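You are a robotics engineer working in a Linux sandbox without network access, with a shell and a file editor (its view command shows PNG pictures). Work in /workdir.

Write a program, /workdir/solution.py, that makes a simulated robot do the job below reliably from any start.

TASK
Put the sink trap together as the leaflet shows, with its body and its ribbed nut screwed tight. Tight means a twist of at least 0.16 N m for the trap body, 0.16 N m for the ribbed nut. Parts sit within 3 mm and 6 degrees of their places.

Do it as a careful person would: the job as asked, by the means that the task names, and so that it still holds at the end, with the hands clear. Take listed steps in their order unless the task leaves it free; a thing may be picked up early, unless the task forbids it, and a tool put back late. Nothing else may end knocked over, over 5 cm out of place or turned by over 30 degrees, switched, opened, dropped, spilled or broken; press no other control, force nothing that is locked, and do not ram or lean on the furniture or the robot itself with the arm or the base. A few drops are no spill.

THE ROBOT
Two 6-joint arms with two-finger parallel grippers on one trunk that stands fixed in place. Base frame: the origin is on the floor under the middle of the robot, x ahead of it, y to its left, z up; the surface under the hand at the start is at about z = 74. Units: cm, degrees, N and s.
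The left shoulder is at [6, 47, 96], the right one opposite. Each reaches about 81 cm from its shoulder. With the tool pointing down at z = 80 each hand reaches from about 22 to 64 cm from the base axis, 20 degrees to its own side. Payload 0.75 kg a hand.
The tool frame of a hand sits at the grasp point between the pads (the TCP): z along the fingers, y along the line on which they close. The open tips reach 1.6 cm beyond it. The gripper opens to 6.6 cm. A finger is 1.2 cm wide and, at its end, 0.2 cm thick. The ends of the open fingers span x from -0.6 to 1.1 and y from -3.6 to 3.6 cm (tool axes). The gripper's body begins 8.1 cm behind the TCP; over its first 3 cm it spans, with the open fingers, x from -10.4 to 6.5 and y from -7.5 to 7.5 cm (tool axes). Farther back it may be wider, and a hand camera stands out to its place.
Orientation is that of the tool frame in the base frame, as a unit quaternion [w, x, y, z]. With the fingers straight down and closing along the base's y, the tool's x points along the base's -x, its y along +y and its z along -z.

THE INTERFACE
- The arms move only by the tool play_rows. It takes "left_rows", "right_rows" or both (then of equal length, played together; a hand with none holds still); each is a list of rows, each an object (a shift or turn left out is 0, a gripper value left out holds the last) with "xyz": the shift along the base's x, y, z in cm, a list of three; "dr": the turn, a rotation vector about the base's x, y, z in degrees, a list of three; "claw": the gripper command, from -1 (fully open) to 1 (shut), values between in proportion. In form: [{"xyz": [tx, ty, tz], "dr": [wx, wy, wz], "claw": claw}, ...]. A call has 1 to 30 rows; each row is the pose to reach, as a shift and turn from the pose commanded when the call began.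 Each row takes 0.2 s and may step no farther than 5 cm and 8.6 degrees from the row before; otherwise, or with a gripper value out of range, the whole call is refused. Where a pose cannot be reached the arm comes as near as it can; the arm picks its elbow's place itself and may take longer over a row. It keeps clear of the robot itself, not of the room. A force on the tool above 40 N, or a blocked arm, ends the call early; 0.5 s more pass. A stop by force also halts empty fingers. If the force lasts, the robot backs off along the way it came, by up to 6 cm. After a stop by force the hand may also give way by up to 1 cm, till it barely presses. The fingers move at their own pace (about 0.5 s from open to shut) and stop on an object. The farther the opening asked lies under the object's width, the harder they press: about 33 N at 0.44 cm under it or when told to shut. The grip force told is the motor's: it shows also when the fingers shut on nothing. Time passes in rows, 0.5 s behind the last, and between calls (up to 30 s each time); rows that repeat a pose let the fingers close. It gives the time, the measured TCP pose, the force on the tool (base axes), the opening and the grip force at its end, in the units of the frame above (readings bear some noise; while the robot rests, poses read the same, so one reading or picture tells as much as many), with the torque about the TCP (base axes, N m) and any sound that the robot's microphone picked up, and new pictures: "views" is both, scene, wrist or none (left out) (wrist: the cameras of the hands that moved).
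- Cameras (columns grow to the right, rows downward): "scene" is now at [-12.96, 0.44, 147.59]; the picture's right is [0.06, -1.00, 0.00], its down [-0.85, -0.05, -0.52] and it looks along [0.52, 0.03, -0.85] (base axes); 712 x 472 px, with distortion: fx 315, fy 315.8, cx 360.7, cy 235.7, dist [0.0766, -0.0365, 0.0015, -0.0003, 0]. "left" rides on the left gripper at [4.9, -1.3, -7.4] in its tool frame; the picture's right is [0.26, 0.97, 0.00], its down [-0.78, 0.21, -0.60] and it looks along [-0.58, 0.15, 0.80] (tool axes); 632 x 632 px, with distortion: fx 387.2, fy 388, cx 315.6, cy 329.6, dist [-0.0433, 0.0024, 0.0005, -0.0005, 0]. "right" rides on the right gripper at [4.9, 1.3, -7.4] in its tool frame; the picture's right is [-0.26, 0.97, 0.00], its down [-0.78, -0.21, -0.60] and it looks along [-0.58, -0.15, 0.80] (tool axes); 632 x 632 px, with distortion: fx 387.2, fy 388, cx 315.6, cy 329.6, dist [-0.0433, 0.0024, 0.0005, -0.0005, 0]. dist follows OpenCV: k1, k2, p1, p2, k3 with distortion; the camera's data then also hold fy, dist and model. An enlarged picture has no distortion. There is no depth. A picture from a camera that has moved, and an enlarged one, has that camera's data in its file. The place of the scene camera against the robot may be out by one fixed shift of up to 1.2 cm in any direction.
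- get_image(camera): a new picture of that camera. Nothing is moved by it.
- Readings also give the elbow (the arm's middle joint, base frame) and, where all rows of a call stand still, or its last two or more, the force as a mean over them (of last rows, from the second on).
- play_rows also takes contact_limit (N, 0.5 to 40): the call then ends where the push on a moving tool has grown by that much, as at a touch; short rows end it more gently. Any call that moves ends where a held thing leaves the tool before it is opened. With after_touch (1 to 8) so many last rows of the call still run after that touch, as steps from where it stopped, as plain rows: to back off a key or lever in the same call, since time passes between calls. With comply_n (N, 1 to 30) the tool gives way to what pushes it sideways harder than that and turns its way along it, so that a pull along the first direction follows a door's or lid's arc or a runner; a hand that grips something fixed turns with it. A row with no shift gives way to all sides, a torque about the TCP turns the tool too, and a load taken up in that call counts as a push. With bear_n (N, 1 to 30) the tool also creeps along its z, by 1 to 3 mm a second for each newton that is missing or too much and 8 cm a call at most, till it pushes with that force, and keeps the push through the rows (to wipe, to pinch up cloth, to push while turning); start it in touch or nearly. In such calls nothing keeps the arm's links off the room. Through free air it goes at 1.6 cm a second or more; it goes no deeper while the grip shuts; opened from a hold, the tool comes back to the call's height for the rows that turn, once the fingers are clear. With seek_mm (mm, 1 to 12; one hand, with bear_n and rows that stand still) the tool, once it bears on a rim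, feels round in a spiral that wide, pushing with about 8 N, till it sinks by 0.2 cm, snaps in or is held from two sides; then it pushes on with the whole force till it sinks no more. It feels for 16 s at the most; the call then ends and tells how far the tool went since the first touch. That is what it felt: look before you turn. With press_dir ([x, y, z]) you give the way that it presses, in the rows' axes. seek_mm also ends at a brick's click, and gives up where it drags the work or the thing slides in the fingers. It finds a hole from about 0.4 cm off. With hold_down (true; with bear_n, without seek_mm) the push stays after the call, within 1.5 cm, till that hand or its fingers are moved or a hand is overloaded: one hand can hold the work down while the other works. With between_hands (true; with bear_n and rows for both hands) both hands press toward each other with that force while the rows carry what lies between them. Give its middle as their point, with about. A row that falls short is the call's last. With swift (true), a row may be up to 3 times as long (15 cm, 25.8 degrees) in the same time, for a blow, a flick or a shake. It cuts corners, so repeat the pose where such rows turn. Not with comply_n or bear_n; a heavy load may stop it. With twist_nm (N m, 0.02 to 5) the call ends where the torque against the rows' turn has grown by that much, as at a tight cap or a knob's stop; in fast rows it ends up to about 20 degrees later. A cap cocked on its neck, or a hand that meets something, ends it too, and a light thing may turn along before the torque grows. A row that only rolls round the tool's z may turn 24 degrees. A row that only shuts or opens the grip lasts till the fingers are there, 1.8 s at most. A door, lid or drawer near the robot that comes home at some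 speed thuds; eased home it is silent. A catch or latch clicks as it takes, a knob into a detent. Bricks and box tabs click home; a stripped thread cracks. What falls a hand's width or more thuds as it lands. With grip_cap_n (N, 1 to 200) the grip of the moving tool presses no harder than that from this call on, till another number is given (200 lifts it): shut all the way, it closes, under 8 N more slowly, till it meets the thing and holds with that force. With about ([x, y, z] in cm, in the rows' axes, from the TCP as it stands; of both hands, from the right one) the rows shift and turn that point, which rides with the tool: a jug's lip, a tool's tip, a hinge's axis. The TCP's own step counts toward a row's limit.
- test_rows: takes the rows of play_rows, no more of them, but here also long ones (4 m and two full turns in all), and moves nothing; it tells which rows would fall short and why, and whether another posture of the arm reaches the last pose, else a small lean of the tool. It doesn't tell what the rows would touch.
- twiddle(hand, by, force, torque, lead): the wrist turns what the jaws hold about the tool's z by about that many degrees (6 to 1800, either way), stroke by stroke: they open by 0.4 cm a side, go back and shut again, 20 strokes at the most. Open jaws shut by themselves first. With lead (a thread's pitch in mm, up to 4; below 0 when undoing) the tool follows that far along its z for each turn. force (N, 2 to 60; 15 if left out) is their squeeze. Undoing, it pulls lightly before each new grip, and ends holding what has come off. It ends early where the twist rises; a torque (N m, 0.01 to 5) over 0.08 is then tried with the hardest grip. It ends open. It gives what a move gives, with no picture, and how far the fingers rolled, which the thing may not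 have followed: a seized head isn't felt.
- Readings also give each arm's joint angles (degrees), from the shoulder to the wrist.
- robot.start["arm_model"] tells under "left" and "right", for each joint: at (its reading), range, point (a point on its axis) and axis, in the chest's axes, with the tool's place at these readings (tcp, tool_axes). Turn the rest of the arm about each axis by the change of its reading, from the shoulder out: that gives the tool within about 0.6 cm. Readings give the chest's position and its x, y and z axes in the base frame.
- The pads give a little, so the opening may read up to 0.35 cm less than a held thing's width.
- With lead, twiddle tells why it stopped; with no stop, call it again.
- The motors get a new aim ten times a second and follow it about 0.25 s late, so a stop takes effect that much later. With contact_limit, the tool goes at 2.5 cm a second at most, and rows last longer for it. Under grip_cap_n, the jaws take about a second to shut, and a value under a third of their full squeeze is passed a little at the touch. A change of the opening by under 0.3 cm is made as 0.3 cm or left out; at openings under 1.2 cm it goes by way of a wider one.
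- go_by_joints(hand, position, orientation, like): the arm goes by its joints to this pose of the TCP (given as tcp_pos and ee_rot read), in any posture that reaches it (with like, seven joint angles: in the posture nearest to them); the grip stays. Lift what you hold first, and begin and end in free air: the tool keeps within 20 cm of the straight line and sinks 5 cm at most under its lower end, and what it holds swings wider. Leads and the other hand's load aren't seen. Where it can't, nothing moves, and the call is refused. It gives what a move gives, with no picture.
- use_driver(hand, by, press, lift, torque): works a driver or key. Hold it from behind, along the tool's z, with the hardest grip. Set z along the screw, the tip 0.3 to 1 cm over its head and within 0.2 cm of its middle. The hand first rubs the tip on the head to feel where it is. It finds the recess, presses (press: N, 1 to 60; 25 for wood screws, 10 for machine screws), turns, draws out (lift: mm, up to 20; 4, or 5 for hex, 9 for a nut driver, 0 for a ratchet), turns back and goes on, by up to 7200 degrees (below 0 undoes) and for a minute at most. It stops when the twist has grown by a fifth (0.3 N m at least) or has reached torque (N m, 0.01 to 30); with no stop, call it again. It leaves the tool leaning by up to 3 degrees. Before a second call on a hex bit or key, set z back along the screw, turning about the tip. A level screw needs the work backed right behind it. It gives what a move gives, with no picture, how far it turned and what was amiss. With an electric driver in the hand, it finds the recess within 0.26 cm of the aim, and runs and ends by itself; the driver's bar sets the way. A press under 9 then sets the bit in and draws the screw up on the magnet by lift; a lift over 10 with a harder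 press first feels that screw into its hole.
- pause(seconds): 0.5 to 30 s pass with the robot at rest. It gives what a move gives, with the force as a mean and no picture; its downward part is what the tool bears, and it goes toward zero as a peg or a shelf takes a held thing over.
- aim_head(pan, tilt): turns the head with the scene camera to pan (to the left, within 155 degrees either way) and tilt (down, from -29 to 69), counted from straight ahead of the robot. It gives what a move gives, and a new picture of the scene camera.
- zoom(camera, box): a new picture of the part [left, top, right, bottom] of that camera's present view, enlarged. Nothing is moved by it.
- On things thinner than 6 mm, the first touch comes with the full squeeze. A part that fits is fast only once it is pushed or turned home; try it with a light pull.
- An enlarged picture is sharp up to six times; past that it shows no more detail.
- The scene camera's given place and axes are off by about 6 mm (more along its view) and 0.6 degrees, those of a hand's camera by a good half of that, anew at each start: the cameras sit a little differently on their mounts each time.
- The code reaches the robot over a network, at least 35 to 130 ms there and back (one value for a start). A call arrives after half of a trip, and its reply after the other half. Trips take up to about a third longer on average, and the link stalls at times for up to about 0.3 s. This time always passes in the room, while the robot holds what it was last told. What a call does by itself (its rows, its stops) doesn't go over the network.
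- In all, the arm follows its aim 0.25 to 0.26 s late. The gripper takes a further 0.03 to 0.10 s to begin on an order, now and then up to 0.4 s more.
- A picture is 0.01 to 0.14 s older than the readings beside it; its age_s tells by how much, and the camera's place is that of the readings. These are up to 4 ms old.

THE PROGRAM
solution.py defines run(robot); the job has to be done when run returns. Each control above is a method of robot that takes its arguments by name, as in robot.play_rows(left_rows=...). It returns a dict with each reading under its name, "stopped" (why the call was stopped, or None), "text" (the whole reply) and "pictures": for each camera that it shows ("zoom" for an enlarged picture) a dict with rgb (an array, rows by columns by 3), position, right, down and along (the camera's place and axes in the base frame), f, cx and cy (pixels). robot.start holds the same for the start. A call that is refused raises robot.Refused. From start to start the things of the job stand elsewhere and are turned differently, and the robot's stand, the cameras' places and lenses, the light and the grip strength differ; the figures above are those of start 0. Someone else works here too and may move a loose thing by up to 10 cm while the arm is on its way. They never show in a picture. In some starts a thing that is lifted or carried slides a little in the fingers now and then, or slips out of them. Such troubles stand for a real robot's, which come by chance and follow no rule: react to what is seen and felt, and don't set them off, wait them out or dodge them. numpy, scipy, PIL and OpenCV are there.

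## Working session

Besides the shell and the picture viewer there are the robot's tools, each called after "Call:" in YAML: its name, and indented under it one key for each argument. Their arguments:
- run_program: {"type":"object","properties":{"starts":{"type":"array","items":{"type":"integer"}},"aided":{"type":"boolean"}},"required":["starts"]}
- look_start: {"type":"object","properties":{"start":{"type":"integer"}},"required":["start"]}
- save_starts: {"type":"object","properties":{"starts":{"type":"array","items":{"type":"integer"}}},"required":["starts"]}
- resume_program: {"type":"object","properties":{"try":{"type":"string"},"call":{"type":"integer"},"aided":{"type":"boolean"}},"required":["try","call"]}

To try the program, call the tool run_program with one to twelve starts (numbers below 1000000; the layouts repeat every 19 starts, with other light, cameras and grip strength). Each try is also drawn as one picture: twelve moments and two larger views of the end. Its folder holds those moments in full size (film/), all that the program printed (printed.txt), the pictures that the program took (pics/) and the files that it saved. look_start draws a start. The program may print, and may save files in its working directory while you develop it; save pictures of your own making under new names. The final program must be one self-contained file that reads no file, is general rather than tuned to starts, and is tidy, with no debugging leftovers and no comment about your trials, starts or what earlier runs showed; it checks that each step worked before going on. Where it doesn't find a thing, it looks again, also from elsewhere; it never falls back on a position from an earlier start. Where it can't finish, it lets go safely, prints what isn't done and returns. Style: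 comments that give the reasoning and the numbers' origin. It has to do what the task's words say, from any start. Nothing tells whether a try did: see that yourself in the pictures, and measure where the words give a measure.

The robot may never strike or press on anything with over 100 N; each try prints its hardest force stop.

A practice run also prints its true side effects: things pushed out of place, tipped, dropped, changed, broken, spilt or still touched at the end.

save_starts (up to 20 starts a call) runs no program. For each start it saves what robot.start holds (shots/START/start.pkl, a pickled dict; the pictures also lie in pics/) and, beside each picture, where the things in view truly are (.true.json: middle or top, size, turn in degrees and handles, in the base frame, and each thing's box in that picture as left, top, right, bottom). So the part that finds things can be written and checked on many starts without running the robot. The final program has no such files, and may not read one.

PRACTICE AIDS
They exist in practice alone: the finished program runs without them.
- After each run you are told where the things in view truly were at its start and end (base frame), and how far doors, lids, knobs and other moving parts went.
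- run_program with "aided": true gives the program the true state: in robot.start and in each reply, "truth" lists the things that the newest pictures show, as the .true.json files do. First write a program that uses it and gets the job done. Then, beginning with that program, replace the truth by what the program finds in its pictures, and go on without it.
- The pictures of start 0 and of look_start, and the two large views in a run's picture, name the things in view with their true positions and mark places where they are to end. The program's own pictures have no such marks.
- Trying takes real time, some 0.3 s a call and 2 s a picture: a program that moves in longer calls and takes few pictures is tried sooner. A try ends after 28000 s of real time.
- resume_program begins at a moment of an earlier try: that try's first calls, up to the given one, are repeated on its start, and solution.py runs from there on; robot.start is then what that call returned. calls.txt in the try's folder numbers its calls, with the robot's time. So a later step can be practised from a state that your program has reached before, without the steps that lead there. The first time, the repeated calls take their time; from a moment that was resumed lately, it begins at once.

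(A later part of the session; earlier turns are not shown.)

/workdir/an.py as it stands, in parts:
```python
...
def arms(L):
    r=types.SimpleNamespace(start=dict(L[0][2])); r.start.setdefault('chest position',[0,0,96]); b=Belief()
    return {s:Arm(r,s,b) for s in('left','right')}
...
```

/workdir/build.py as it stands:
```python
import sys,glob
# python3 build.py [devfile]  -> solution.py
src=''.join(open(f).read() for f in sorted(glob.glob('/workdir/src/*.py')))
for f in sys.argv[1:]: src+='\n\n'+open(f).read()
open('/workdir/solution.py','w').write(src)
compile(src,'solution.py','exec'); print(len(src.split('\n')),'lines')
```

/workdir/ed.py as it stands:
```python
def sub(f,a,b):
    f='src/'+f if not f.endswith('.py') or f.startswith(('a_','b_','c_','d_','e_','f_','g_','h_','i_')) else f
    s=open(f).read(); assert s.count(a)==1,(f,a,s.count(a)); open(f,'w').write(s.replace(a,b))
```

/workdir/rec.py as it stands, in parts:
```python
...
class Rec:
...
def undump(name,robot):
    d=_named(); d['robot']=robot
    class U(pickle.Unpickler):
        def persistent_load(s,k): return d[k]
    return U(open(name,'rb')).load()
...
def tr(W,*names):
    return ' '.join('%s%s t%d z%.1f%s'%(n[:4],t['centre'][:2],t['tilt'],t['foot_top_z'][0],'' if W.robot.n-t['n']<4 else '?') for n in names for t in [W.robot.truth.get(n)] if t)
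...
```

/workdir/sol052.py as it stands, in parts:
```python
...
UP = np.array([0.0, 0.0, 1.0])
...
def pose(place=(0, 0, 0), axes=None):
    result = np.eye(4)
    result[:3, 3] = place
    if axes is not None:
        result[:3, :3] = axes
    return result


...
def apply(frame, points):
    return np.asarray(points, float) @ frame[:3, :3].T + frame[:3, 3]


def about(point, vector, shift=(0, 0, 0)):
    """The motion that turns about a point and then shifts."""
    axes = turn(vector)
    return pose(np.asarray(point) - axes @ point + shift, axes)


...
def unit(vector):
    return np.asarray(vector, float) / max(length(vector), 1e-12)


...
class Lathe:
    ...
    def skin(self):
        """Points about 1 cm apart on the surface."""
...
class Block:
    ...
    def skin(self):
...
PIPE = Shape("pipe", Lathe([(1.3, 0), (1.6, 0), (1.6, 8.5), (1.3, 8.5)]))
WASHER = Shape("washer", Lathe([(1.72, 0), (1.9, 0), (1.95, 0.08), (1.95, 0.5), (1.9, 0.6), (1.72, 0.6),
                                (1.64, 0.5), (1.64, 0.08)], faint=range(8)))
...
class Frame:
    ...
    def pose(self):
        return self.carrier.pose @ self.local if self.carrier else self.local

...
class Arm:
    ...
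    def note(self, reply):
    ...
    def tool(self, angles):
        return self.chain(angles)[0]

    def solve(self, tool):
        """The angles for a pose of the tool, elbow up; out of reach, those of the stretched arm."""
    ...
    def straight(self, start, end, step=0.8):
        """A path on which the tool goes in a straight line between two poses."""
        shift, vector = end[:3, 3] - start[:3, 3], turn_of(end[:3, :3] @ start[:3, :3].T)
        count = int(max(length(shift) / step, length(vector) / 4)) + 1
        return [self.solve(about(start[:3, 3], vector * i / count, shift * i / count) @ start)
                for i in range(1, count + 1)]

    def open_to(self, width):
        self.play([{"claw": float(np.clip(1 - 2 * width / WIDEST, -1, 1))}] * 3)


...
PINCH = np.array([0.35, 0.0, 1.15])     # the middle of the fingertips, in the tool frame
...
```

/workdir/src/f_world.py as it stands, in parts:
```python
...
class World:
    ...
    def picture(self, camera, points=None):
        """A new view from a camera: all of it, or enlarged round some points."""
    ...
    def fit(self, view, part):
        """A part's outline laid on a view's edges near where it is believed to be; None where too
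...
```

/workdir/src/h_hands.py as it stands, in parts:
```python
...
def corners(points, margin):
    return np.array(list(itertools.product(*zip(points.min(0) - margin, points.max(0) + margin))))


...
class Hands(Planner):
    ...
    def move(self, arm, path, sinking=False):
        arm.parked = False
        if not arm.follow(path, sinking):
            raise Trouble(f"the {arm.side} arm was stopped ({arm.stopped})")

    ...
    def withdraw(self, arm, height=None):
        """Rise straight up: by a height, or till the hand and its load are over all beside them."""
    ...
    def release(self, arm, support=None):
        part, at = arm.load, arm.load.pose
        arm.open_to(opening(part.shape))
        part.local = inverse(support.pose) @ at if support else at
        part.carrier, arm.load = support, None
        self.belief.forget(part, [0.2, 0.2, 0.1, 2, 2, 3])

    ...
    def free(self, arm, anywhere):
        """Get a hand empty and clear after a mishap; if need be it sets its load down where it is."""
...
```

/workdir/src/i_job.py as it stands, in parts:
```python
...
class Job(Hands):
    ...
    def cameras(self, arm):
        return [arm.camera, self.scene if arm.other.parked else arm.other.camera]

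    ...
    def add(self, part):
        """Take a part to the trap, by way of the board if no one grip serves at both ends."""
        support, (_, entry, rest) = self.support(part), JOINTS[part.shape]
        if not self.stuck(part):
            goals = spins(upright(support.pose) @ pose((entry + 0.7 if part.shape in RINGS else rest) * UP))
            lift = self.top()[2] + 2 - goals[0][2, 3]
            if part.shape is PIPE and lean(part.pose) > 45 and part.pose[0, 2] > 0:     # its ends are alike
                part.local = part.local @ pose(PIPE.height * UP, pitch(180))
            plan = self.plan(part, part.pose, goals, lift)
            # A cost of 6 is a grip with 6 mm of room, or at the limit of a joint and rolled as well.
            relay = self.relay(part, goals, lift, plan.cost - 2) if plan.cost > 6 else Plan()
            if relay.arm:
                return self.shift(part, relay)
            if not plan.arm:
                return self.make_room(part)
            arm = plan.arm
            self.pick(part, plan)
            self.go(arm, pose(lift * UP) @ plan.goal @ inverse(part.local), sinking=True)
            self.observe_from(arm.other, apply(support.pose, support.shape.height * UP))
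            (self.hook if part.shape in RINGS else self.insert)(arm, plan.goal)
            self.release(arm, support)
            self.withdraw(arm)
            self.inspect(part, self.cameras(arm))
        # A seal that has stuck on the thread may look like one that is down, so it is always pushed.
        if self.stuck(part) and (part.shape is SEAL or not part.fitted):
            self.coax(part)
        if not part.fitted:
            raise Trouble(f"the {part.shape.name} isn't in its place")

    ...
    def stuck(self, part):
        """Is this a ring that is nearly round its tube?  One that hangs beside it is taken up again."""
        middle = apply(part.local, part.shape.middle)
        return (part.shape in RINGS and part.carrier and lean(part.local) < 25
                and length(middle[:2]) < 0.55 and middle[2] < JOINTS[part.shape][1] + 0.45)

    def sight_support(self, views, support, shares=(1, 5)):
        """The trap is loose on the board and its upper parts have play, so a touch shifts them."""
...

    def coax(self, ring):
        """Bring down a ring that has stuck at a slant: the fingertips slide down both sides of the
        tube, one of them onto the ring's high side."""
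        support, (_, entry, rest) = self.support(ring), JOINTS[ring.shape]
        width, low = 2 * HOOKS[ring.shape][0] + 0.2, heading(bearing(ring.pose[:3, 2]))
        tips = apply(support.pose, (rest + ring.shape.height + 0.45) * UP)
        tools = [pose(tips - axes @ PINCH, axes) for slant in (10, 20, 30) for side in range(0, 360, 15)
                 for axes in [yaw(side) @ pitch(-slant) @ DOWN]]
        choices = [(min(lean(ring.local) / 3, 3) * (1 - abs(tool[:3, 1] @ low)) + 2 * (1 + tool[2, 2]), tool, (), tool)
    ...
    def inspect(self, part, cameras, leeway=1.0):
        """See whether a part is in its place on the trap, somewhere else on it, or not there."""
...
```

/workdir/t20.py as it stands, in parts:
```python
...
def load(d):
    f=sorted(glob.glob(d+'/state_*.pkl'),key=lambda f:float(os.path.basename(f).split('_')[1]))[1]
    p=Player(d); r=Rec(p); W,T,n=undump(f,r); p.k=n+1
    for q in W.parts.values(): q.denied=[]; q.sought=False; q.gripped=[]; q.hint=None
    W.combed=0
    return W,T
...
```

```bash
cd /workdir && cat src/f_world.py; cat x7.py; cat variants.txt
```

```text
# ------------------------------------------------------------------------------------------
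# The workplace: where things are, from the pictures.
# ------------------------------------------------------------------------------------------
TABLE, BOARD, BOARD_SIZE = 74.0, 74.8, np.array([32.0, 86.0])       # the board is 8 mm thick
BARS = 0.8                      # the rings lie on two bars each, this high
# The parts' tints less the board's, and how far they stray with the light and the view.
WHITE, BLACK = (0.05, 0.35, -0.02), (-0.85, 0.25, -0.02)
TINTS = {BOWL: WHITE, BASKET: (-0.7, 0.07, 0.23), SEAL: BLACK, BODY: (0.25, 0.35, -0.02),
         PIPE: (-0.15, 0.27, -0.02), WASHER: (-0.4, 1.15, -0.16), NUT: WHITE, SOCKET: WHITE,
         GRID: (-0.3, 0.37, -0.02), STOPPER: BLACK}
TINT_SPREAD = np.array([0.4, 0.25, 0.1])


def attitudes(shape):
    """The ways in which a part can rest on a flat top, each with whether its bearing matters."""
    ways = [(np.eye(3), shape is BODY)]
    if shape in (BOWL, NUT, SOCKET, GRID):
        ways.append((pitch(180), False))
    if shape is BODY:       # on its side it rolls by 11 degrees either way, till the outlet bears
        ways += [(turn([90 * way, 0, 0]) @ yaw(-11 * way), True) for way in (1, -1)]
        ways.append((pitch(25.3), True))        # propped on its rim and the outlet's end
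    elif shape not in (SEAL, WASHER, GRID):     # a tapered one lies with its axis off the level
        ways.append((pitch(90 - {BASKET: 3, SOCKET: 11, STOPPER: -19}.get(shape, 0)), True))
    return ways


def resting(shape, axes, middle, level=BOARD):
    """The pose of a part with these axes, its middle over a place and its lowest point on a level."""
    place = np.r_[middle[:2], 0] - axes @ shape.middle
    return pose([*place[:2], level - (shape.skin @ axes[2]).min()], axes)


def tint_misfit(tint, expected):
    return np.square((tint - expected) / TINT_SPREAD).sum(-1)


def various(entries, count):
    """The first of some (merit, thing, view), but no more than three at one place."""
    kept = []
    for entry in entries:
        if len(kept) < count and sum(length(entry[1].middle - other[1].middle) < 3 for other in kept) < 3:
            kept.append(entry)
    return kept


class World:
    def __init__(self, robot):
        self.robot, self.belief = robot, Belief()
        self.arms = [Arm(robot, side, self.belief) for side in ("left", "right")]
        for arm, other in zip(self.arms, self.arms[::-1]):
            arm.other = other
            # The task gives the mounts' errors: some 3 mm and 0.3 degrees.
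            arm.camera = self.belief.add(Camera(arm.side, robot.start["pictures"][arm.side], arm),
                                         [0.3, 0.3, 0.4, 0.3, 0.3, 0.3])
            arm.fingers = self.belief.add(Part(FINGERS[1], fingers_at(WIDEST), arm), 0.0)
        picture = robot.aim_head(pan=0, tilt=50)["pictures"]["scene"]
        self.scene = self.belief.add(Camera("scene", picture), [1.0, 1.0, 1.0, 0.7, 0.7, 0.7])
        self.parts = {shape: self.belief.add(Part(shape), 0.0) for shape in PARTS}
        self.board = None       # its near right and far left corners
        self.bars = []          # points on the bars that the rings lie on
        self.site = None        # where the trap is built
        self.prepared = False   # whether the arms' errors have been learnt
        self.combed = 0         # how often the hands' cameras have searched the board

    def picture(self, camera, points=None):
        """A new view from a camera: all of it, or enlarged round some points."""
        wide = camera.wide
        if points is None:
            view = View(self.robot.get_image(camera=camera.name)["pictures"][camera.name])
        else:
            wide.pose = camera.pose
            pixels, size = wide.project(points), np.array([wide.width, wide.height])
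            low, high = np.clip(pixels.min(0), 0, size), np.clip(pixels.max(0), 0, size)
            half = size * np.clip(((high - low) / size).max(), 1 / 6, 1) / 2
            middle = np.clip((low + high) / 2, half, size - half)
            frame = np.r_[middle - half, middle + half].astype(int).tolist()
            view = View(self.robot.zoom(camera=camera.name, box=frame)["pictures"]["zoom"])
        view.camera, view.pose = camera, camera.pose
        return view

    def in_the_way(self, camera, part):
        """All that may hide a part from a camera."""
        things = [other.thing() for other in self.parts.values() if other.found and other is not part]
        for arm in self.arms:
            things.append(Thing(fingers_at(arm.width), arm.pose))
            if camera is not arm.camera:
                things.append(Thing([(PALM, np.eye(4))], arm.pose))
        return things

    def doubt(self, camera, part):
        """How the part's pose against the camera hangs on the belief, its covariance, and what
        the edges' noise doesn't cover: the models' sizes tell the distance to 0.5 % only."""
        middle, size = apply(part.pose, part.pivot), len(self.belief.cov)
        slope, sight = part.slope(middle, size) - camera.slope(middle, size), middle - camera.pose[:3, 3]
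        floor = np.diag(np.square([0.01] * 3 + [0.3] * 3))
        floor[:3, :3] += 0.005 ** 2 * np.outer(sight, sight)
        return slope, slope @ self.belief.cov @ slope.T, floor

    def fit(self, view, part):
        """A part's outline laid on a view's edges near where it is believed to be; None where too
        little of it would show to tell."""
        view.pose, thing = view.camera.pose, part.thing()
        others = self.in_the_way(view.camera, part)
        if thing.outline(view, others)[3].sum() < 6:
            return None
        _, doubt, floor = self.doubt(view.camera, part)
        locate(view, thing, others, 2.5 * doubt + 9 * floor)
        return thing

    def measure(self, view, part, match=0.4):
        """Learn from a part's fit.  Returns whether it is there, or None if the view can't tell.
        A true fit has 50 to 90 % of its outline on edges, the bare board gives under 20 %."""
        thing = self.fit(view, part)
        return thing and bool(thing.match > match and thing.seen > 5 and self.learn(view, part, thing))

    def measure_from(self, guesses, spread, views, part):
        """Measure a part anew from the best of several guesses of its pose on its carrier."""
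        def merit(guess):
            part.local = guess
            things = [self.fit(view, part) for view in views]
            return sum((thing.match - 0.3) * thing.seen for thing in things if thing)
        self.belief.forget(part, spread)
        part.local = max(guesses, key=merit) if len(guesses) > 1 else guesses[0]
        return any([self.measure(view, part) for view in views])

    def learn(self, view, part, thing):
        """The filter's update by a fit, unless that lies too far from what was expected."""
        normal, pull = thing.evidence
        normal = normal + 1e-6 * np.eye(6)
        fit, total = inverse(view.pose) @ thing.pose, np.zeros(len(self.belief.cov))
        for _ in range(3):      # the first errors are several degrees, so the update is iterated
            view.pose = view.camera.pose
            slope, doubt, floor = self.doubt(view.camera, part)
            evidence = pull + normal @ (part.thing().motion_to(view.pose @ fit) + slope @ total)
            blend = np.linalg.inv(np.eye(6) + normal @ (doubt + floor))
            surprise = np.linalg.solve(normal, evidence) @ blend @ evidence
            if surprise > 40 and not total.any():       # chance gives some 6, hardly ever 25
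                return False
            gain = self.belief.cov @ slope.T @ blend
            self.belief.nudge(gain @ evidence - total)
            total = gain @ evidence
        cov = self.belief.cov - gain @ normal @ slope @ self.belief.cov
        self.belief.cov = (cov + cov.T) / 2
        return True

    def find_board(self):
        """The board is the rectangle of its size that is bluest inside its rim against outside."""
        view = self.picture(self.scene)
        ground = np.stack(np.meshgrid(np.arange(10, 90, 0.5), np.arange(-70, 70, 0.5), [BOARD],
                                      indexing="ij"), -1)[:, :, 0]
        pixels = view.project(ground.reshape(-1, 3)).reshape(*ground.shape[:2], 2).astype(np.float32)
        colour = np.log(cv2.remap(view.rgb, pixels, None, cv2.INTER_LINEAR) + 10.0)
        sizes = [(2 * BOARD_SIZE[::-1] + more).astype(int) for more in (-7, 1, 9)]      # bands of 2 cm
        sums = [cv2.boxFilter(colour[..., 2] - colour[..., 0], -1, size.tolist(), normalize=False)
                for size in sizes]
        inside, outside = np.diff(sums, axis=0) / np.diff(np.prod(sizes, axis=1))[:, None, None]
        best = np.unravel_index(np.argmax(inside - outside), inside.shape)
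        if (inside - outside)[best] < 0.1:      # the board gives about 0.3
            raise Trouble("the board isn't to be seen")
        self.board = ground[best][:2] + np.outer([-0.5, 0.5], BOARD_SIZE)

    def level(self, points, margin=0.0):
        """The height of what lies under some points: the board, taken wider by margin, or the table."""
        over = np.all((points[..., :2] > self.board[0] - margin) & (points[..., :2] < self.board[1] + margin), -1)
        return np.where(over, BOARD, TABLE)

    def places(self, step, margin):
        """Points step apart all over the board and a margin round it."""
        xs, ys = (np.linspace(low - margin, high + margin, int((high - low + 2 * margin) / step) + 2)
                  for low, high in self.board.T)
        return np.array([(x, y, BOARD) for x in xs for y in ys])

    def tiles(self):
        """Four enlarged views that cover the board, and overlap by more than any part's size."""
        x, y = self.board.mean(0)
        return [self.picture(self.scene, np.array([(x + dx, y + along + dy, z) for dy in (-17, 17)
                                                   for dx, z in ((-21, TABLE), (21, TABLE + 6))]))
                for along in (-33, -11, 11, 33)]

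    def trap(self):
        return [part for part in self.parts.values() if part.fitted]

    def lose(self, part):
        """A part isn't where it was, and so neither is what it carried."""
        part.found, part.fitted, part.carrier, part.tight = False, False, None, 0.0
        for other in self.parts.values():
            if other.carrier is part:
                self.lose(other)

    def with_riders(self, part):
        """A part, and for the bowl all that is fitted to it."""
        return self.trap() if part.shape is BOWL and part.fitted else [part]

    def riders(self, part):
        return [(other.shape, inverse(part.pose) @ other.pose) for other in self.with_riders(part)]

    def tipped(self, shape, place):
        """The axes of a part that stands half over the board's edge near a place, if one is near."""
        beyond = np.r_[self.board[0] - place[:2], place[:2] - self.board[1]]
        angle = np.degrees(np.arcsin(min((BOARD - TABLE) / shape.radius, 0.4)))
        return [turn(angle * heading(270 + 90 * side)) for side in np.flatnonzero(np.abs(beyond) < 6)]

    def candidates(self, views, part, margin):
        """The likeliest poses of a part, or of the trap so far, on the board or within a margin."""
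        shape, members = part.shape, self.riders(part)
        ways = [(np.eye(3), self.parts[BODY].fitted)] if len(members) > 1 else attitudes(shape)
        ways = [[yaw(angle) @ axes for angle in range(0, 360, 15 if matters else 360)] for axes, matters in ways]
        # An outline keeps its form over a sixth of the distance from the camera.
        step = min(np.linalg.norm(self.places(4, 0) - views[0].place, axis=1)) / 6
        rough = [[] for _ in range(len(ways) + 1)]
        for place in self.places(step, margin):
            view = min(views, key=lambda view: view.off_middle(place))
            level = self.level(place, 2.5) + BARS / 2 * (shape in RINGS)
            starts = [(kind, resting(shape, axes, place, level)) for kind, way in enumerate(ways) for axes in way]
            starts += [(-1, resting(shape, axes, place, TABLE)) for axes in self.tipped(shape, place)]
            # At under 7 pixels to the cm, the rims of a part run together.
            for kind, start in starts if view.off_middle(place) < 1 and view.scale(place) > 7 else ():
                thing = Thing(members, start)
                for merit, move in slide_search(view, thing, (), 0.6 * step, rough=True):
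                    moved = view.on_level(view.project(apply(move, thing.middle)), thing.middle[2])[0]
                    if self.level(moved, margin + 3) == BOARD and (kind >= 0 or self.level(moved, -2.5) < BOARD):
                        rough[kind].append((merit, Thing(members, pose(moved - thing.middle) @ start), view))
        board = {view: view.tint(self.places(2, -1)) for view in views}

        def merit_of(match, thing, view):
            return match - 0.1 * tint_misfit(view.tint(thing.face(view)) - board[view], TINTS[shape])
        for kind, entries in enumerate(rough):
            entries = various(sorted(entries, key=lambda entry: -entry[0]), 40)
            for _, thing, _ in various(sorted(entries, key=lambda entry: -merit_of(*entry)), 12):
                view, start = min(views, key=lambda view: view.off_middle(thing.middle)), thing.pose
                others = [other for other in self.in_the_way(view.camera, part) if other.may_hide(view.place, thing)]
                settle(view, thing, others, start, np.diag(np.square(self.spread(part, start))),
                       reaches=(0.5, 0.3, 0.2, 0.12, 0.07, 0.05))
                # The plainest account is preferred: a part that stands, and as it was guessed to.
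                # Long edges, as the board's, fit a lying part's sides but not its ends.
                strained = 0.05 * (kind > 0 and shape is not BODY) + 0.004 * abs(lean(thing.pose) - lean(start))
                strained += 0.1 * sum(length((thing.middle - wrong)[:2]) < 6 for wrong in part.denied)
                if (thing.seen > 8 and self.level(thing.middle, margin) == BOARD
                        and view.shows(view.project(skin(members, thing.pose))).mean() > 0.8):
                    yield merit_of((thing.match + thing.least_match) / 2, thing, view) - strained, part, thing, view

    def spread(self, part, at):
        """How well a part's pose is known from its resting on something alone."""
        low = apply(at, part.shape.skin)
        low = low[low[:, 2] < low[:, 2].min() + 1]
        # The scene camera may be out by 1.5 cm, and a part that is over the board's edge tips.
        if (self.level(low, -1.0) < self.level(low, 2.5)).any():
            return 3, 3, 0.5, 10, 10, 10
        if part.shape in RINGS:         # it may be on its bars or beside them
            return 3, 3, 0.4, 3, 3, 1
        return (3, 3, 0.02, 0.1, 0.1, 10) if abs(at[2, 2]) > 0.99 else (3, 3, 0.1, 3, 3, 10)

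    def search(self, views, parts, margin=2.0):
        """Find some parts anywhere.  The fits that account for the most outline come first, and
        what they hide or stand on is no longer open to the others."""
        for part in self.trap():
            part.found = self.parts[BOWL].found
        # A white part on the white table is fainter than any other part's edges, so those go.
        for view in views if parts else ():
            view.blank([skin([member], thing.pose) for thing in self.in_the_way(view.camera, None)
                        for member in thing.members])
        fits = [fit for part in parts for fit in self.candidates(views, part, margin) if fit[0] > 0.25]
        for part in parts:
            part.hint = None
        for merit, part, thing, view in sorted(fits, key=lambda fit: (0.2 - fit[0]) * np.sqrt(fit[2].seen)):
            others = self.in_the_way(view.camera, part)
            if (part.found or part.hint is not None or len(thing.face(view, others)) < 0.5 * len(thing.face(view))
                    or any(gap(other.members, other.pose, skin(thing.members, thing.pose)) < -0.4 for other in others)):
                continue
            if merit < 0.4:     # wrong fits come to 0.35, and so may a true one on the white table
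                part.hint = thing.middle
                continue
            spread = self.spread(part, thing.pose)
            locate(view, thing, others, np.diag(np.minimum(spread, [0.5] * 3 + [5] * 3) ** 2))
            part.local, part.finder = thing.pose, view.camera
            if spread[3] < 1:
                part.local = resting(part.shape, upright(thing.pose)[:3, :3], thing.middle, self.level(thing.middle))
            self.belief.forget(part, spread)
            part.found = self.learn(view, part, thing)
        for part in self.trap():
            part.found = self.parts[BOWL].found
# dev only: the stuck pipe of 055_start210, from call 745 (before the release)
def run(robot):
    v=open('/workdir/variants.txt').read().split(); name=v[0]; open('/workdir/variants.txt','w').write(' '.join(v[1:]))
    robot=Rec(robot)
    W,part,cams,n=undump(glob.glob('/workdir/runs/055_start210/insp_0747_washer.pkl')[0],robot)
    arm=W.arms[1]; r=robot.pause(seconds=.5)
    for a in W.arms: a.note(r)
    log=pickle.load(open('/workdir/runs/055_start210/log.pkl','rb'))
    rows=log[747][1]['right_rows']; arm.command=arm.solve(pose(-np.array(rows[-1]['xyz']))@arm.tool(arm.command))
    pipe=W.parts[PIPE]; way=unit((apply(arm.pose,PINCH)-apply(pipe.pose,8.5*UP))*[1,1,0])
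    def st(l): print(l,tr(W,'pipe','washer'),arm.pose[:3,3],arm.width,arm.force)
    def mv(v): s=arm.as_read(np.array(v)); arm.shift([.5*s,s,s,s])
    def rot(vs):
        for v in vs: W.move(arm,arm.straight(arm.pose,about(apply(arm.pose,PINCH),v)@arm.pose))
    acts={'up12':lambda:W.withdraw(arm,1.2),'tp':lambda:rot([12*np.cross(UP,way)]),'tm':lambda:rot([-12*np.cross(UP,way)]),'settle':arm.settle,'upx':lambda:mv(1.5*UP),'open':lambda:arm.open_to(1.31),'up':lambda:W.withdraw(arm,2),'up1':lambda:W.withdraw(arm,.8),'rise':lambda:mv(.45*UP),'relax':lambda:mv(-.3*way),
      'shut':lambda:arm.open_to(0.),'wide':lambda:arm.open_to(2.2),'down':lambda:mv(-1.*UP),'out':lambda:mv(.8*way),'in':lambda:mv(-.8*way),
      'roll':lambda:rot([[0,0,25],[0,0,-50],[0,0,25]]),'tilt':lambda:rot([12*way,-24*way,12*way]),'tilt2':lambda:rot([a*np.cross(UP,way) for a in (12,-24,12)]),
      'jerk':lambda:arm.play([{'xyz':[0,0,v]} for v in (-.8,.6,-.8,.6,-.8,.6,0)],swift=True),
      'look':lambda:[W.picture(c,corners(apply(arm.pose,PINCH)[None],1.5)) for c in cams]}
    st(name)
    for a in name.split('+'): acts[a](); st('  '+a)
open+settle+up+tm+tp+tp+tm+upx
```

```bash
cd /workdir && cat src/e_arm.py src/a_geom.py
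```

```text
# ------------------------------------------------------------------------------------------
# Moving.  The joints are waist, shoulder, elbow, forearm roll, wrist pitch and tool roll.
# ------------------------------------------------------------------------------------------
UPPER_ARM, FOREARM, HAND, CRANK = 30.59, 30.0, 19.97, 11.23     # from the robot's arm_model
# Inside the joints' ranges, and clear of the stretched elbow and the straight wrist.
LOWEST = np.array([-170, -95, 24, -168, 12, -172])
HIGHEST = np.array([170, 66, 170, 168, 120, 172])
MIRRORED = np.array([1, 0, 0, 1, 0, 1])     # the left arm reads these joints the other way round
SHOULDER, ROLL = np.eye(6)[[1, 5]]


class Arm:
    """One arm.  Its poses and angles are the true ones as far as they are known, not the read."""

    def __init__(self, robot, side, belief):
        self.robot, self.side, self.belief = robot, side, belief
        self.sign = 1 if side == "left" else -1
        self.shoulder = np.array(robot.start["chest position"]) + [6, 47 * self.sign, 0]
        self.offset = belief.add(Angles(), [1.0, 1.5, 1.5, 2.5, 2.5, 2.5])      # true less read
        self.note(robot.start)
        self.command = self.read.copy()     # the angles that the robot is commanding
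        self.slack = 0.1                    # the waist's friction as a shift of the tool; it is learnt
        self.load = None                    # the part that it holds
        self.parking = pose([30, 38 * self.sign, 107], DOWN)     # hides none of the board
        self.parked = False
        self.other = self.stopped = None

    def note(self, reply):
        def reading(name):
            return reply[f"{self.side}_{name}"]
        w, x, y, z = reading("ee_rot")
        axes = Rotation.from_quat([x, y, z, w]).as_matrix()
        # The angles and the quaternion are rounded to 0.1 degree and the place to 0.1 mm;
        # together they give the angles several times finer.
        self.posture = list(reading("joint angles"))
        told = np.delete(self.posture, 2) * np.where(MIRRORED, -self.sign, 1)
        tool, weights = self.tool(told), np.array([[8.0]] * 3 + [[1.0]] * 3)
        miss = np.r_[reading("tcp_pos") - tool[:3, 3], turn_of(axes @ tool[:3, :3].T)]
        slope = self.jacobian(told, tool[:3, 3]) * weights
        self.read = told + np.linalg.solve(slope.T @ slope + np.eye(6), slope.T @ (miss * weights[:, 0]))
        self.read_pose = self.tool(self.read)
        self.force = np.array(reply.get(f"{self.side}_mean force", reading("force")), float)
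        self.twist = -axes[:, 2] @ reading("torque")        # what the roll joint alone bears
        self.width = reading("gripper_width")

    def chain(self, angles):
        """The tool's pose, and each joint's axis and a point on it."""
        waist = yaw(angles[0])
        fore = waist @ pitch(angles[1] + angles[2])
        rolled = fore @ yaw(angles[3])
        tool = rolled @ pitch(angles[4]) @ yaw(angles[5])
        elbow = self.shoulder + UPPER_ARM * (waist @ pitch(angles[1] + CRANK))[:, 2]
        wrist = elbow + FOREARM * fore[:, 2]
        return (pose(wrist + HAND * tool[:, 2], tool),
                np.array([UP, waist[:, 1], waist[:, 1], fore[:, 2], rolled[:, 1], tool[:, 2]]),
                np.array([self.shoulder, self.shoulder, elbow, wrist, wrist, wrist]))

    def tool(self, angles):
        return self.chain(angles)[0]

    def solve(self, tool):
        """The angles for a pose of the tool, elbow up; out of reach, those of the stretched arm."""
        to_wrist = tool[:3, 3] - HAND * tool[:3, 2] - self.shoulder
        bend = np.arccos(min((to_wrist @ to_wrist - UPPER_ARM ** 2 - FOREARM ** 2)
                             / (2 * UPPER_ARM * FOREARM), 1.0))
        waist = bearing(to_wrist)
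        shoulder = np.degrees(np.arctan2(length(to_wrist[:2]), to_wrist[2]) - np.arctan2(
            FOREARM * np.sin(bend), UPPER_ARM + FOREARM * np.cos(bend))) - CRANK
        elbow = np.degrees(bend) + CRANK
        rest = (yaw(waist) @ pitch(shoulder + elbow)).T @ tool[:3, :3]
        return np.r_[waist, shoulder, elbow, np.degrees([np.arctan2(rest[1, 2], rest[0, 2]),
                                                         np.arccos(np.clip(rest[2, 2], -1, 1)),
                                                         np.arctan2(rest[2, 1], -rest[2, 0])])]

    def freedom(self, angles):
        """How many degrees the angles are from the nearest limit."""
        read = angles - self.offset.value
        return min((read - LOWEST).min(), (HIGHEST - read).min())

    @property
    def angles(self):
        return self.read + self.offset.value

    @property
    def pose(self):
        return self.tool(self.angles)

    def jacobian(self, angles, point):
        _, axes, origins = self.chain(angles)
        return np.r_[np.radians(np.cross(axes, point - origins)).T, axes.T]

    def slope(self, point, size):
        result = np.zeros((6, size))
        result[:, self.offset.slot] = self.jacobian(self.angles, point)
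        return result

    def call(self, control, **arguments):
        try:
            reply = control(**arguments)
        except self.robot.Refused as refusal:
            self.stopped = f"refused: {refusal}"
            return
        self.stopped = reply.get("stopped")
        self.note(reply)
        self.other.note(reply)

    def play(self, rows, **options):
        self.call(self.robot.play_rows, **{f"{self.side}_rows": rows}, **options)
        if self.stopped:
            self.settle()

    def send(self, commands, **options):
        """Command a list of angles, in rows that the robot takes.  False if it stopped early."""
        before, chain = self.read, [self.command]
        for command in commands:
            step = inverse(self.tool(chain[-1])) @ self.tool(command)
            count = int(max(length(step[:3, 3]) / 4.5, length(turn_of(step[:3, :3])) / 8)) + 1
            chain += list(np.linspace(chain[-1], command, count + 1)[1:])
        self.command = chain[-1]
        for first in range(0, len(chain) - 1, 30):
            start, *poses = [self.tool(command) for command in chain[first:first + 31]]
            self.play([{"xyz": (at[:3, 3] - start[:3, 3]).tolist(),
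                        "dr": turn_of(at[:3, :3] @ start[:3, :3].T).tolist()} for at in poses], **options)
            if self.stopped:
                break
        # The offsets change a little with posture.
        self.belief.loosen(self.offset, 0.01 * np.sqrt(np.abs(self.read - before)[:3].sum()))
        return not self.stopped

    def settle(self):
        """Rows count from a commanded pose that the robot doesn't tell at the start or after a
        stop.  This sets it outright, to what holds the arm where it is."""
        self.command, stopped = self.read + self.lead(self.read, 0), self.stopped
        tool = self.tool(self.command)
        self.call(self.robot.go_by_joints, hand=self.side, like=self.posture, position=tool[:3, 3].tolist(),
                  orientation=np.roll(Rotation.from_matrix(tool[:3, :3]).as_quat(), 1).tolist())
        self.stopped = stopped

    def lead(self, angles, ways):
        """By how much the command has to lie beyond joints that turn these ways (-1 to 1).  The
        sag and the friction were measured by coming to many postures from both sides."""
        reach = length((self.chain(angles)[2][3] - self.shoulder)[:2])
        sideways = np.prod(np.sin(np.radians(angles[3:5])))
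        sag = np.array([0, 0.03 * reach, 0.33, -0.38 * sideways, 0.06, 0])
        return np.array([0.18, 0.27 + 0.019 * reach, 0.36, 0.18, 0.3, 0.2]) * ways - sag

    def follow(self, path, sinking=False, **options):
        """Go through a list of angles.  The command leads each moving joint by its friction, so
        that the joint itself keeps to the path.  In the end the lead is taken back, or the joint
        would creep on; with sinking, the joints that will lower the tool keep theirs."""
        goals = np.array(path) - self.offset.value
        ways = np.clip(np.diff(np.r_[[self.read], goals], axis=0) / 0.03, -1, 1)
        ways[-1] = np.clip((goals[-1] - np.r_[[self.read], goals][-4:][0]) / 0.03, -1, 1)
        kept = ways[-1] * sinking * (np.abs(self.sinking(path[-1])) > 0.1)
        commands = [goal + self.lead(goal, way) for goal, way in zip(goals, ways)]
        done = self.send(commands + commands[-1:] + [goals[-1] + self.lead(goals[-1], kept)], **options)
        if done and np.abs(self.read - goals[-1]).max() > 2.5:      # it is held up, or out of reach
            self.settle()
            self.stopped, done = "it fell short", False
        return done

    def sinking(self, angles):
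        """How the joints turn for each cm that the tool sinks."""
        return self.solve(pose(-UP) @ self.tool(angles)) - angles

    def run_up(self, tool):
        """The end of a path that arrives with the joints already turning as they do in sinking."""
        end = self.solve(tool)
        back = np.clip(5 * self.sinking(end), -0.6, 0.6)
        return [end - back * share for share in (1, 1, 0.67, 0.33, 0)]

    def shift(self, steps, **options):
        """Rows that only shift: they scatter by 0.3 mm, rows that also turn by three times that."""
        self.command = self.solve(pose(steps[-1]) @ self.tool(self.command))
        self.play([{"xyz": [float(x) for x in step]} for step in steps], **options)

    def as_read(self, step):
        """The shift that has to be commanded for a true one."""
        change = np.linalg.solve(self.jacobian(self.angles, self.pose[:3, 3]), np.r_[step, 0, 0, 0])
        return (self.jacobian(self.read, self.read_pose[:3, 3]) @ change)[:3]

    def behind(self):
        """How far the tool stays above where its command would sink it in free air.  Each cm of
        that is a push of about 10 N; friction alone accounts for up to 4 mm."""
        ways = np.sign(self.sinking(self.angles))
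        return self.read_pose[2, 3] - self.tool(self.command - self.lead(self.read, ways))[2, 3]

    def glide(self, goal, point, within=0.03):
        """Sink in steps till a point of the tool frame is at goal, steering sideways on the way.
        Returns False if the tool comes to bear on something before."""
        free = np.clip(self.force[2], 4, 6)         # what the joints' friction alone reads as
        for _ in range(30):
            here = apply(self.pose, point)
            miss = goal - here
            if miss[2] > -0.08:
                return True
            outward = heading(self.angles[0])
            across = np.cross(UP, outward)
            sideways = miss @ across * (abs(miss @ across) > within)
            # Outward it is steered by the elbow, which answers at once only while it is turning.
            gain = 0.7 * min(1.0, abs(self.sinking(self.angles)[2]) / 0.8)
            step = gain * (miss @ outward) * outward + sideways * across
            step[2] = min(max(miss[2], np.clip(0.4 * miss[2], -1.0, -0.25)), -0.12)
            # The waist rests amid its friction; a brief extra shift takes it to the edge and over.
            nudge = across * np.sign(sideways) * self.slack
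            step = self.as_read(step)
            self.shift([0.5 * step + nudge, step + nudge, step + nudge, step])
            overshoot = ((apply(self.pose, point) - here) @ across - sideways) * np.sign(sideways)
            self.slack = float(np.clip(self.slack - 0.25 * overshoot, 0.03, 0.25))
            if self.stopped or self.behind() > (0.15 if self.force[2] > free + 4 else 0.8):
                break
        return False

    def sidestep(self, goal, point):
        """Shift on the level till a point of the tool frame is at goal, or just past it."""
        way = unit((goal - apply(self.pose, point)) * [1, 1, 0])
        for _ in range(6):
            miss = (goal - apply(self.pose, point)) @ way
            if miss < 0.04:
                break
            step, nudge = self.as_read(0.8 * miss * way), self.slack * way
            self.shift([0.5 * step + nudge, step + nudge, step + nudge, step])

    def rock(self, point, vector, drop):
        """Turn slowly about a point of the tool frame while that sinks a little.  The command is
        only added to, since coming to it anew would put the tool up to 3 mm off in height."""
        start = self.pose
        path = np.array([self.solve(about(apply(start, point), share * vector, -share * drop * UP) @ start)
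                         for share in np.linspace(0.05, 1, 20)]) - self.angles
        nudge = (self.lead(self.read, np.sign(path[-1])) - self.lead(self.read, 0)) * MIRRORED
        self.send([*(self.command + path + nudge), self.command + path[-1] + nudge, self.command + path[-1]])

    def push(self, force):
        """What the command needs on top to press the upright tool down with a force.  Shoulder
        and elbow give 4.6 and 4 N m for each degree by which they are held back."""
        levers = np.degrees(self.jacobian(self.angles, self.pose[:3, 3])[2]) / 100
        return -force * levers * [0, 1 / 4.6, 1 / 4.0, 0, 0, 0]

    def by_joints(self, start, end):
        """A path that turns all joints evenly, starting and ending gently."""
        far = length(self.tool(end)[:3, 3] - self.tool(start)[:3, 3])
        count = int(max(far / 2.2, np.abs(end - start).max() / 4.5)) + 2
        return [start + (end - start) * (1 - np.cos(np.pi * i / count)) / 2 for i in range(1, count + 1)]

    def straight(self, start, end, step=0.8):
        """A path on which the tool goes in a straight line between two poses."""
        shift, vector = end[:3, 3] - start[:3, 3], turn_of(end[:3, :3] @ start[:3, :3].T)
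        count = int(max(length(shift) / step, length(vector) / 4)) + 1
        return [self.solve(about(start[:3, 3], vector * i / count, shift * i / count) @ start)
                for i in range(1, count + 1)]

    def open_to(self, width):
        self.play([{"claw": float(np.clip(1 - 2 * width / WIDEST, -1, 1))}] * 3)
import collections
import contextlib
import itertools

import cv2
import numpy as np
from scipy.spatial import ConvexHull
from scipy.spatial.transform import Rotation


class Trouble(Exception):
    """A step didn't work out."""


# ------------------------------------------------------------------------------------------
# Geometry.  Lengths are in cm, angles in degrees, poses are 4 x 4 matrices in the base frame.
# ------------------------------------------------------------------------------------------
UP = np.array([0.0, 0.0, 1.0])
DOWN = np.diag([-1.0, 1.0, -1.0])       # the tool's axes with the fingers straight down


def turn(vector):
    """The rotation matrix of a rotation vector in degrees."""
    return cv2.Rodrigues(np.radians(np.array(vector, float)))[0]


def turn_of(matrix):
    """The rotation vector, in degrees, of a rotation matrix."""
    return np.degrees(Rotation.from_matrix(matrix).as_rotvec())


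def yaw(angle):
    return turn([0, 0, angle])


def pitch(angle):
    return turn([0, angle, 0])


def pose(place=(0, 0, 0), axes=None):
    result = np.eye(4)
    result[:3, 3] = place
    if axes is not None:
        result[:3, :3] = axes
    return result


def inverse(frame):
    return pose(-frame[:3, :3].T @ frame[:3, 3], frame[:3, :3].T)


def apply(frame, points):
    return np.asarray(points, float) @ frame[:3, :3].T + frame[:3, 3]


def about(point, vector, shift=(0, 0, 0)):
    """The motion that turns about a point and then shifts."""
    axes = turn(vector)
    return pose(np.asarray(point) - axes @ point + shift, axes)


def length(vector):
    return float(np.linalg.norm(vector))


def unit(vector):
    return np.asarray(vector, float) / max(length(vector), 1e-12)


def swing(start, end):
    """The shortest rotation vector that takes one direction into another."""
    normal = np.cross(start, end)
    return unit(normal) * np.degrees(np.arctan2(length(normal), np.dot(start, end)))


def lean(frame):
    """By how many degrees a frame's z leans from the vertical."""
    return length(swing(frame[:3, 2], UP))


def upright(frame):
    """The nearest frame whose z is vertical, up or down."""
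    return about(frame[:3, 3], swing(frame[:3, 2], UP * np.sign(frame[2, 2]))) @ frame


def bearing(vector):
    return float(np.degrees(np.arctan2(vector[1], vector[0])))


def heading(angle):
    return np.array([np.cos(np.radians(angle)), np.sin(np.radians(angle)), 0.0])


def wrap(angle):
    return (angle + 180.0) % 360.0 - 180.0
```

```bash
cd /workdir && cp -r src src_bak_060 && cat ed.py && cat rec.py && python3 - <<'E'
from ed import sub
sub('src/i_job.py','''            self.release(arm, support)
            self.withdraw(arm)
            self.inspect(part, self.cameras(arm))
''','''            self.release(arm, support)
            if part.shape is WASHER:
                self.leave_rim(arm, support)
            self.withdraw(arm)
            self.inspect(part, self.cameras(arm))
''')
sub('src/i_job.py','''    def coax(self, ring):''','''    def leave_rim(self, arm, pipe):
        """A fingertip that has borne on the rim can catch there and lift the loose pipe.  So the hand
        looks once it has risen by half the pipe's depth; if need be it goes back and tilts itself free."""
        start, tips = arm.pose, apply(arm.pose, PINCH)
        hinge = unit(np.cross(UP, tips - apply(pipe.pose, PIPE.height * UP)))
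        for tilt in (12, 15, 18):
            self.withdraw(arm, 1.1)
            if self.sight_support([self.picture(arm.camera, corners(skin(pipe.members, pipe.pose), 1))], pipe):
                return
            for way in (0, 1, -1, 0):
                self.move(arm, arm.straight(arm.pose, about(tips, way * tilt * hinge) @ start))

    def coax(self, ring):''')
E
cat > x8.py <<'E'
# dev only: the stuck pipe of 055_start210, from call 745 (before the release)
def run(robot):
    robot=Rec(robot)
    W,part,cams,n=undump(glob.glob('/workdir/runs/055_start210/insp_0747_washer.pkl')[0],robot)
    arm=W.arms[1]; r=robot.pause(seconds=.5)
    for a in W.arms: a.note(r)
    log=pickle.load(open('/workdir/runs/055_start210/log.pkl','rb'))
    rows=log[747][1]['right_rows']; arm.command=arm.solve(pose(-np.array(rows[-1]['xyz']))@arm.tool(arm.command))
    pipe=W.parts[PIPE]
    def st(l): print(l,tr(W,'pipe','washer'),arm.pose[:3,3],arm.width,arm.force)
    ss=W.sight_support
    def spy(views,support,*a,**k):
        m=[round(t.match,2) for v in views for t in [W.fit(v,support)] if t]
        r=ss(views,support,*a,**k); st(f'sight {m} {r}'); return r
    W.sight_support=spy
    st('start'); arm.open_to(1.31); st('open')
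    W.leave_rim(arm,pipe); st('left'); W.withdraw(arm); st('up')
    W.inspect(part,cams); print(part.found,part.fitted,W.stuck(part))
    if W.stuck(part) and not part.fitted: W.coax(part); st('coaxed'); print(part.fitted)
E
python3 build.py rec.py x8.py
```

```text
def sub(f,a,b):
    f='src/'+f if not f.endswith('.py') or f.startswith(('a_','b_','c_','d_','e_','f_','g_','h_','i_')) else f
    s=open(f).read(); assert s.count(a)==1,(f,a,s.count(a)); open(f,'w').write(s.replace(a,b))
# ---- dev only: recorder / checkpoints / logging
import pickle, os, glob, io, traceback, time as _time
np.set_printoptions(precision=2,suppress=True,linewidth=220)
DRAW=False; TROUBLED=False
def LOG(*a): print(*a,file=open('out.txt','a'))
class Rec:
    def __init__(s,robot):
        s.r=robot; s.start=robot.start; s.Refused=robot.Refused; s.log=[]; s.truth={}; s.n=0; s.t=0; s.fmax=0; s.keep('start',{},robot.start)
    def keep(s,name,kw,r):
        c=dict(r); c['pictures']={k:{a:b for a,b in p.items() if a!='rgb'} for k,p in r.get('pictures',{}).items()}; c.pop('text',None)
        s.log.append((name,kw,c)); s.t=r.get('time_s',s.t)
        for t in r.get('truth') or []: s.truth[t['name'].split()[-1]]=dict(t,n=s.n)
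        for l in (r.get('text') or '').split('\n'):
            if any(w in l for w in ('sound','heard','thud','crack','click')) or (l.startswith('stopped') and 'torque grew' not in l): LOG('  !!',s.n,name,l[:200])
    def __getattr__(s,name):
        def call(**kw):
            s.n+=1
            try: r=getattr(s.r,name)(**kw)
            except s.Refused as e: LOG('  !! refused',s.n,name,str(e)[:300]); raise
            s.keep(name,kw,r); return r
        return call
    def save(s): pickle.dump(s.log,open('log.pkl','wb'))
def _named():
    d={k:v for k,v in globals().items() if isinstance(v,(Shape,type))}
    d['F1'],d['F-1']=FINGERS[1],FINGERS[-1]; return d
def dump(W,what,name):
    ids={id(v):k for k,v in _named().items() if not isinstance(v,type) or v.__module__==World.__module__}; ids[id(W.robot)]='robot'
    class P(pickle.Pickler):
        def persistent_id(s,o): return ids.get(id(o))
        def reducer_override(s,o):
            if id(type(o)) in ids and not isinstance(o,type):
                d=dict(o.__dict__)
                if isinstance(o,View): d['_edges']={}; d['_layers']={}; d['rgb']=None
                return object.__new__,(type(o),),d
            return NotImplemented
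    P(open(name,'wb')).dump(what)
def undump(name,robot):
    d=_named(); d['robot']=robot
    class U(pickle.Unpickler):
        def persistent_load(s,k): return d[k]
    return U(open(name,'rb')).load()
def checkpoint(W,label):
    W.arms[0].call(W.robot.pause,seconds=0.5)
    r=W.robot; key='%.2f_%.2f_%.2f'%(r.t,*r.log[-1][2]['left_tcp_pos'][:2])
    dump(W,(W,r.truth,r.n),f'state_{key}.pkl'); LOG('== %s  t %.1f n %d (call %d)'%(label,r.t,r.n,len(r.log)-1))
def restore(robot):
    if not robot.start.get('time_s'): return None
    key='%.2f_%.2f_%.2f'%(robot.start['time_s'],*robot.start['left_tcp_pos'][:2]); fs=sorted(glob.glob(f'/workdir/runs/*/state_{key}.pkl'))
    if not fs: fs=sorted(glob.glob('/workdir/runs/*/state_%.2f_*.pkl'%robot.start['time_s']))
    W,T,n=undump(fs[-1],robot); robot.truth={**T,**robot.truth}; robot.n=n
    for a in W.arms: a.note(robot.start)
    return W
def tr(W,*names):
    return ' '.join('%s%s t%d z%.1f%s'%(n[:4],t['centre'][:2],t['tilt'],t['foot_top_z'][0],'' if W.robot.n-t['n']<4 else '?') for n in names for t in [W.robot.truth.get(n)] if t)
def _wrap(cls,name):
    def deco(f):
        old=getattr(cls,name); setattr(cls,name,lambda self,*a,**k: f(old,self,*a,**k))
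    return deco
@_wrap(World,'fit')
def _(old,self,view,part):
    t=old(self,view,part); self._fit=t and (t.match,t.seen); return t
@_wrap(World,'measure')
def _(old,self,view,part,**k):
    before=part.pose; ok=old(self,view,part,**k); d=Thing(part.members,before).motion_to(part.pose)
    LOG('     m',self.robot.n,view.camera.name,part.shape.name,{True:'+',False:'-',None:'?'}[ok],'%.2f/%.0f'%(self._fit or (0,0)),d[:3],'rot %.1f lean %.1f'%(length(d[3:]),lean(part.pose)),part.pose[:3,3])
    view.pose=view.camera.pose
    if DRAW or ok is False:
        im=cv2.cvtColor(view.rgb,cv2.COLOR_RGB2BGR)
        for u,v in part.thing().outline(view,self.in_the_way(view.camera,part))[1]: cv2.circle(im,(int(u*8),int(v*8)),6,(0,0,255),-1,16,3)
        cv2.imwrite('m%04d_%s_%s.jpg'%(self.robot.n,view.camera.name,part.shape.name),im)
    return ok
@_wrap(World,'search')
def _(old,self,views,parts,**k):
    old(self,views,parts,**k)
    if parts: LOG('  search',self.robot.n,*['%s%s l%.0f'%(p.shape.name[:4],p.pose[:2,3],lean(p.pose)) if p.found else '**'+p.shape.name for p in parts])
@_wrap(Arm,'shift')
def _(old,self,steps,**k):
    old(self,steps,**k)
    if getattr(self,'_goal',None) is not None:
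        self._trace.append('%.0f,%.0f,%.0f(%.0f|%.0f)'%(*(100*(self._goal[0]-apply(self.pose,self._goal[1]))@yaw(self.angles[0])),100*self.behind(),self.force[2]))
@_wrap(Arm,'glide')
def _(old,self,goal,point,**k):
    self._goal=(goal,point); self._trace=['%.0f,%.0f,%.0f(|%.0f)'%(*(100*(goal-apply(self.pose,point))@yaw(self.angles[0])),self.force[2])]
    ok=old(self,goal,point,**k); self._goal=None
    LOG('    glide',self.robot.n,ok,*self._trace); return ok
@_wrap(Hands,'pick')
def _(old,self,part,plan):
    g=plan.grip; LOG('  pick',part.shape.name,plan.arm.side,'cost %.1f slant %.0f'%(plan.cost,-np.degrees(np.arctan2(g[2,0],-g[2,2]))),'q',plan.arm.solve(part.pose@g).round(0),'->',plan.arm.solve(plan.goal@g).round(0),plan.goal[:3,3],tr(self,part.shape.name))
    old(self,part,plan); LOG('  held',self.robot.n,plan.arm.width,'lean %.1f'%lean(part.pose),tr(self,part.shape.name))
@_wrap(Job,'aim')
def _(old,self,arm,**k):
    old(self,arm,**k); p=arm.load; s=self.support(p); rel=inverse(s.pose)@p.pose
    LOG('   aim',self.robot.n,rel[:3,3]@s.pose[:3,:3].T@yaw(arm.angles[0]),'lean %.1f'%lean(rel),tr(self,p.shape.name,s.shape.name))
@_wrap(Job,'inspect')
def _(old,self,part,cameras,*a,**k):
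    dump(self,(self,part,cameras,len(self.robot.log)),'insp_%04d_%s.pkl'%(self.robot.n,part.shape.name))
    old(self,part,cameras,*a,**k); LOG('  inspect',self.robot.n,part.shape.name,part.found,part.fitted,part.local[:3,3],'lean %.1f'%lean(part.local),tr(self,part.shape.name,self.support(part).shape.name))
@_wrap(Job,'stroke')
def _(old,self,arm,part,way):
    k=len(self.robot.log); t=old(self,arm,part,way)
    LOG('  stroke',self.robot.n,way,'%.2f'%t,*['%.0f:%.2f/%.0f'%(c[arm.side+'_joint angles'][6],-Rotation.from_quat(np.roll(c[arm.side+'_ee_rot'],-1)).as_matrix()[:,2]@c[arm.side+'_torque'],length(c[arm.side+'_force'])) for _,_,c in self.robot.log[k:]]); return t
@_wrap(Job,'advance')
def _(old,self,troubled):
    checkpoint(self,self.left_to_do()[0][0]+(' (again)' if troubled else ''))
    try: old(self,troubled)
    except Trouble as e: LOG('  TROUBLE',self.robot.n,e); raise
    except Exception: LOG('  TROUBLE (bug)',traceback.format_exc()); raise
@_wrap(Job,'prepare')
def _(old,self):
    old(self); LOG('  board',self.board.mean(0),tr(self,'board'),*[a.offset.value for a in self.arms])
    LOG('  errors',*['%s%s'%(s.name[:3],(p.pose[:2,3]-self.robot.truth[s.name]['centre'][:2]).round(1)) for s,p in self.parts.items() if s.name in self.robot.truth and s is not BODY])
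_Job=Job
def run(robot):
    robot=Rec(robot); t0=_time.time()
    try:
        job=restore(robot) or Job(robot); job.work()
        print('left:',[n for n,_,_ in job.left_to_do()][:1],'twists',[round(job.parts[s].tight,2) for s in THREADS],'calls',robot.n,'t',robot.t,'real %.0f'%(_time.time()-t0))
    except Exception: LOG(traceback.format_exc()); print(traceback.format_exc()[-600:])
    finally: robot.save()
2363 lines
```

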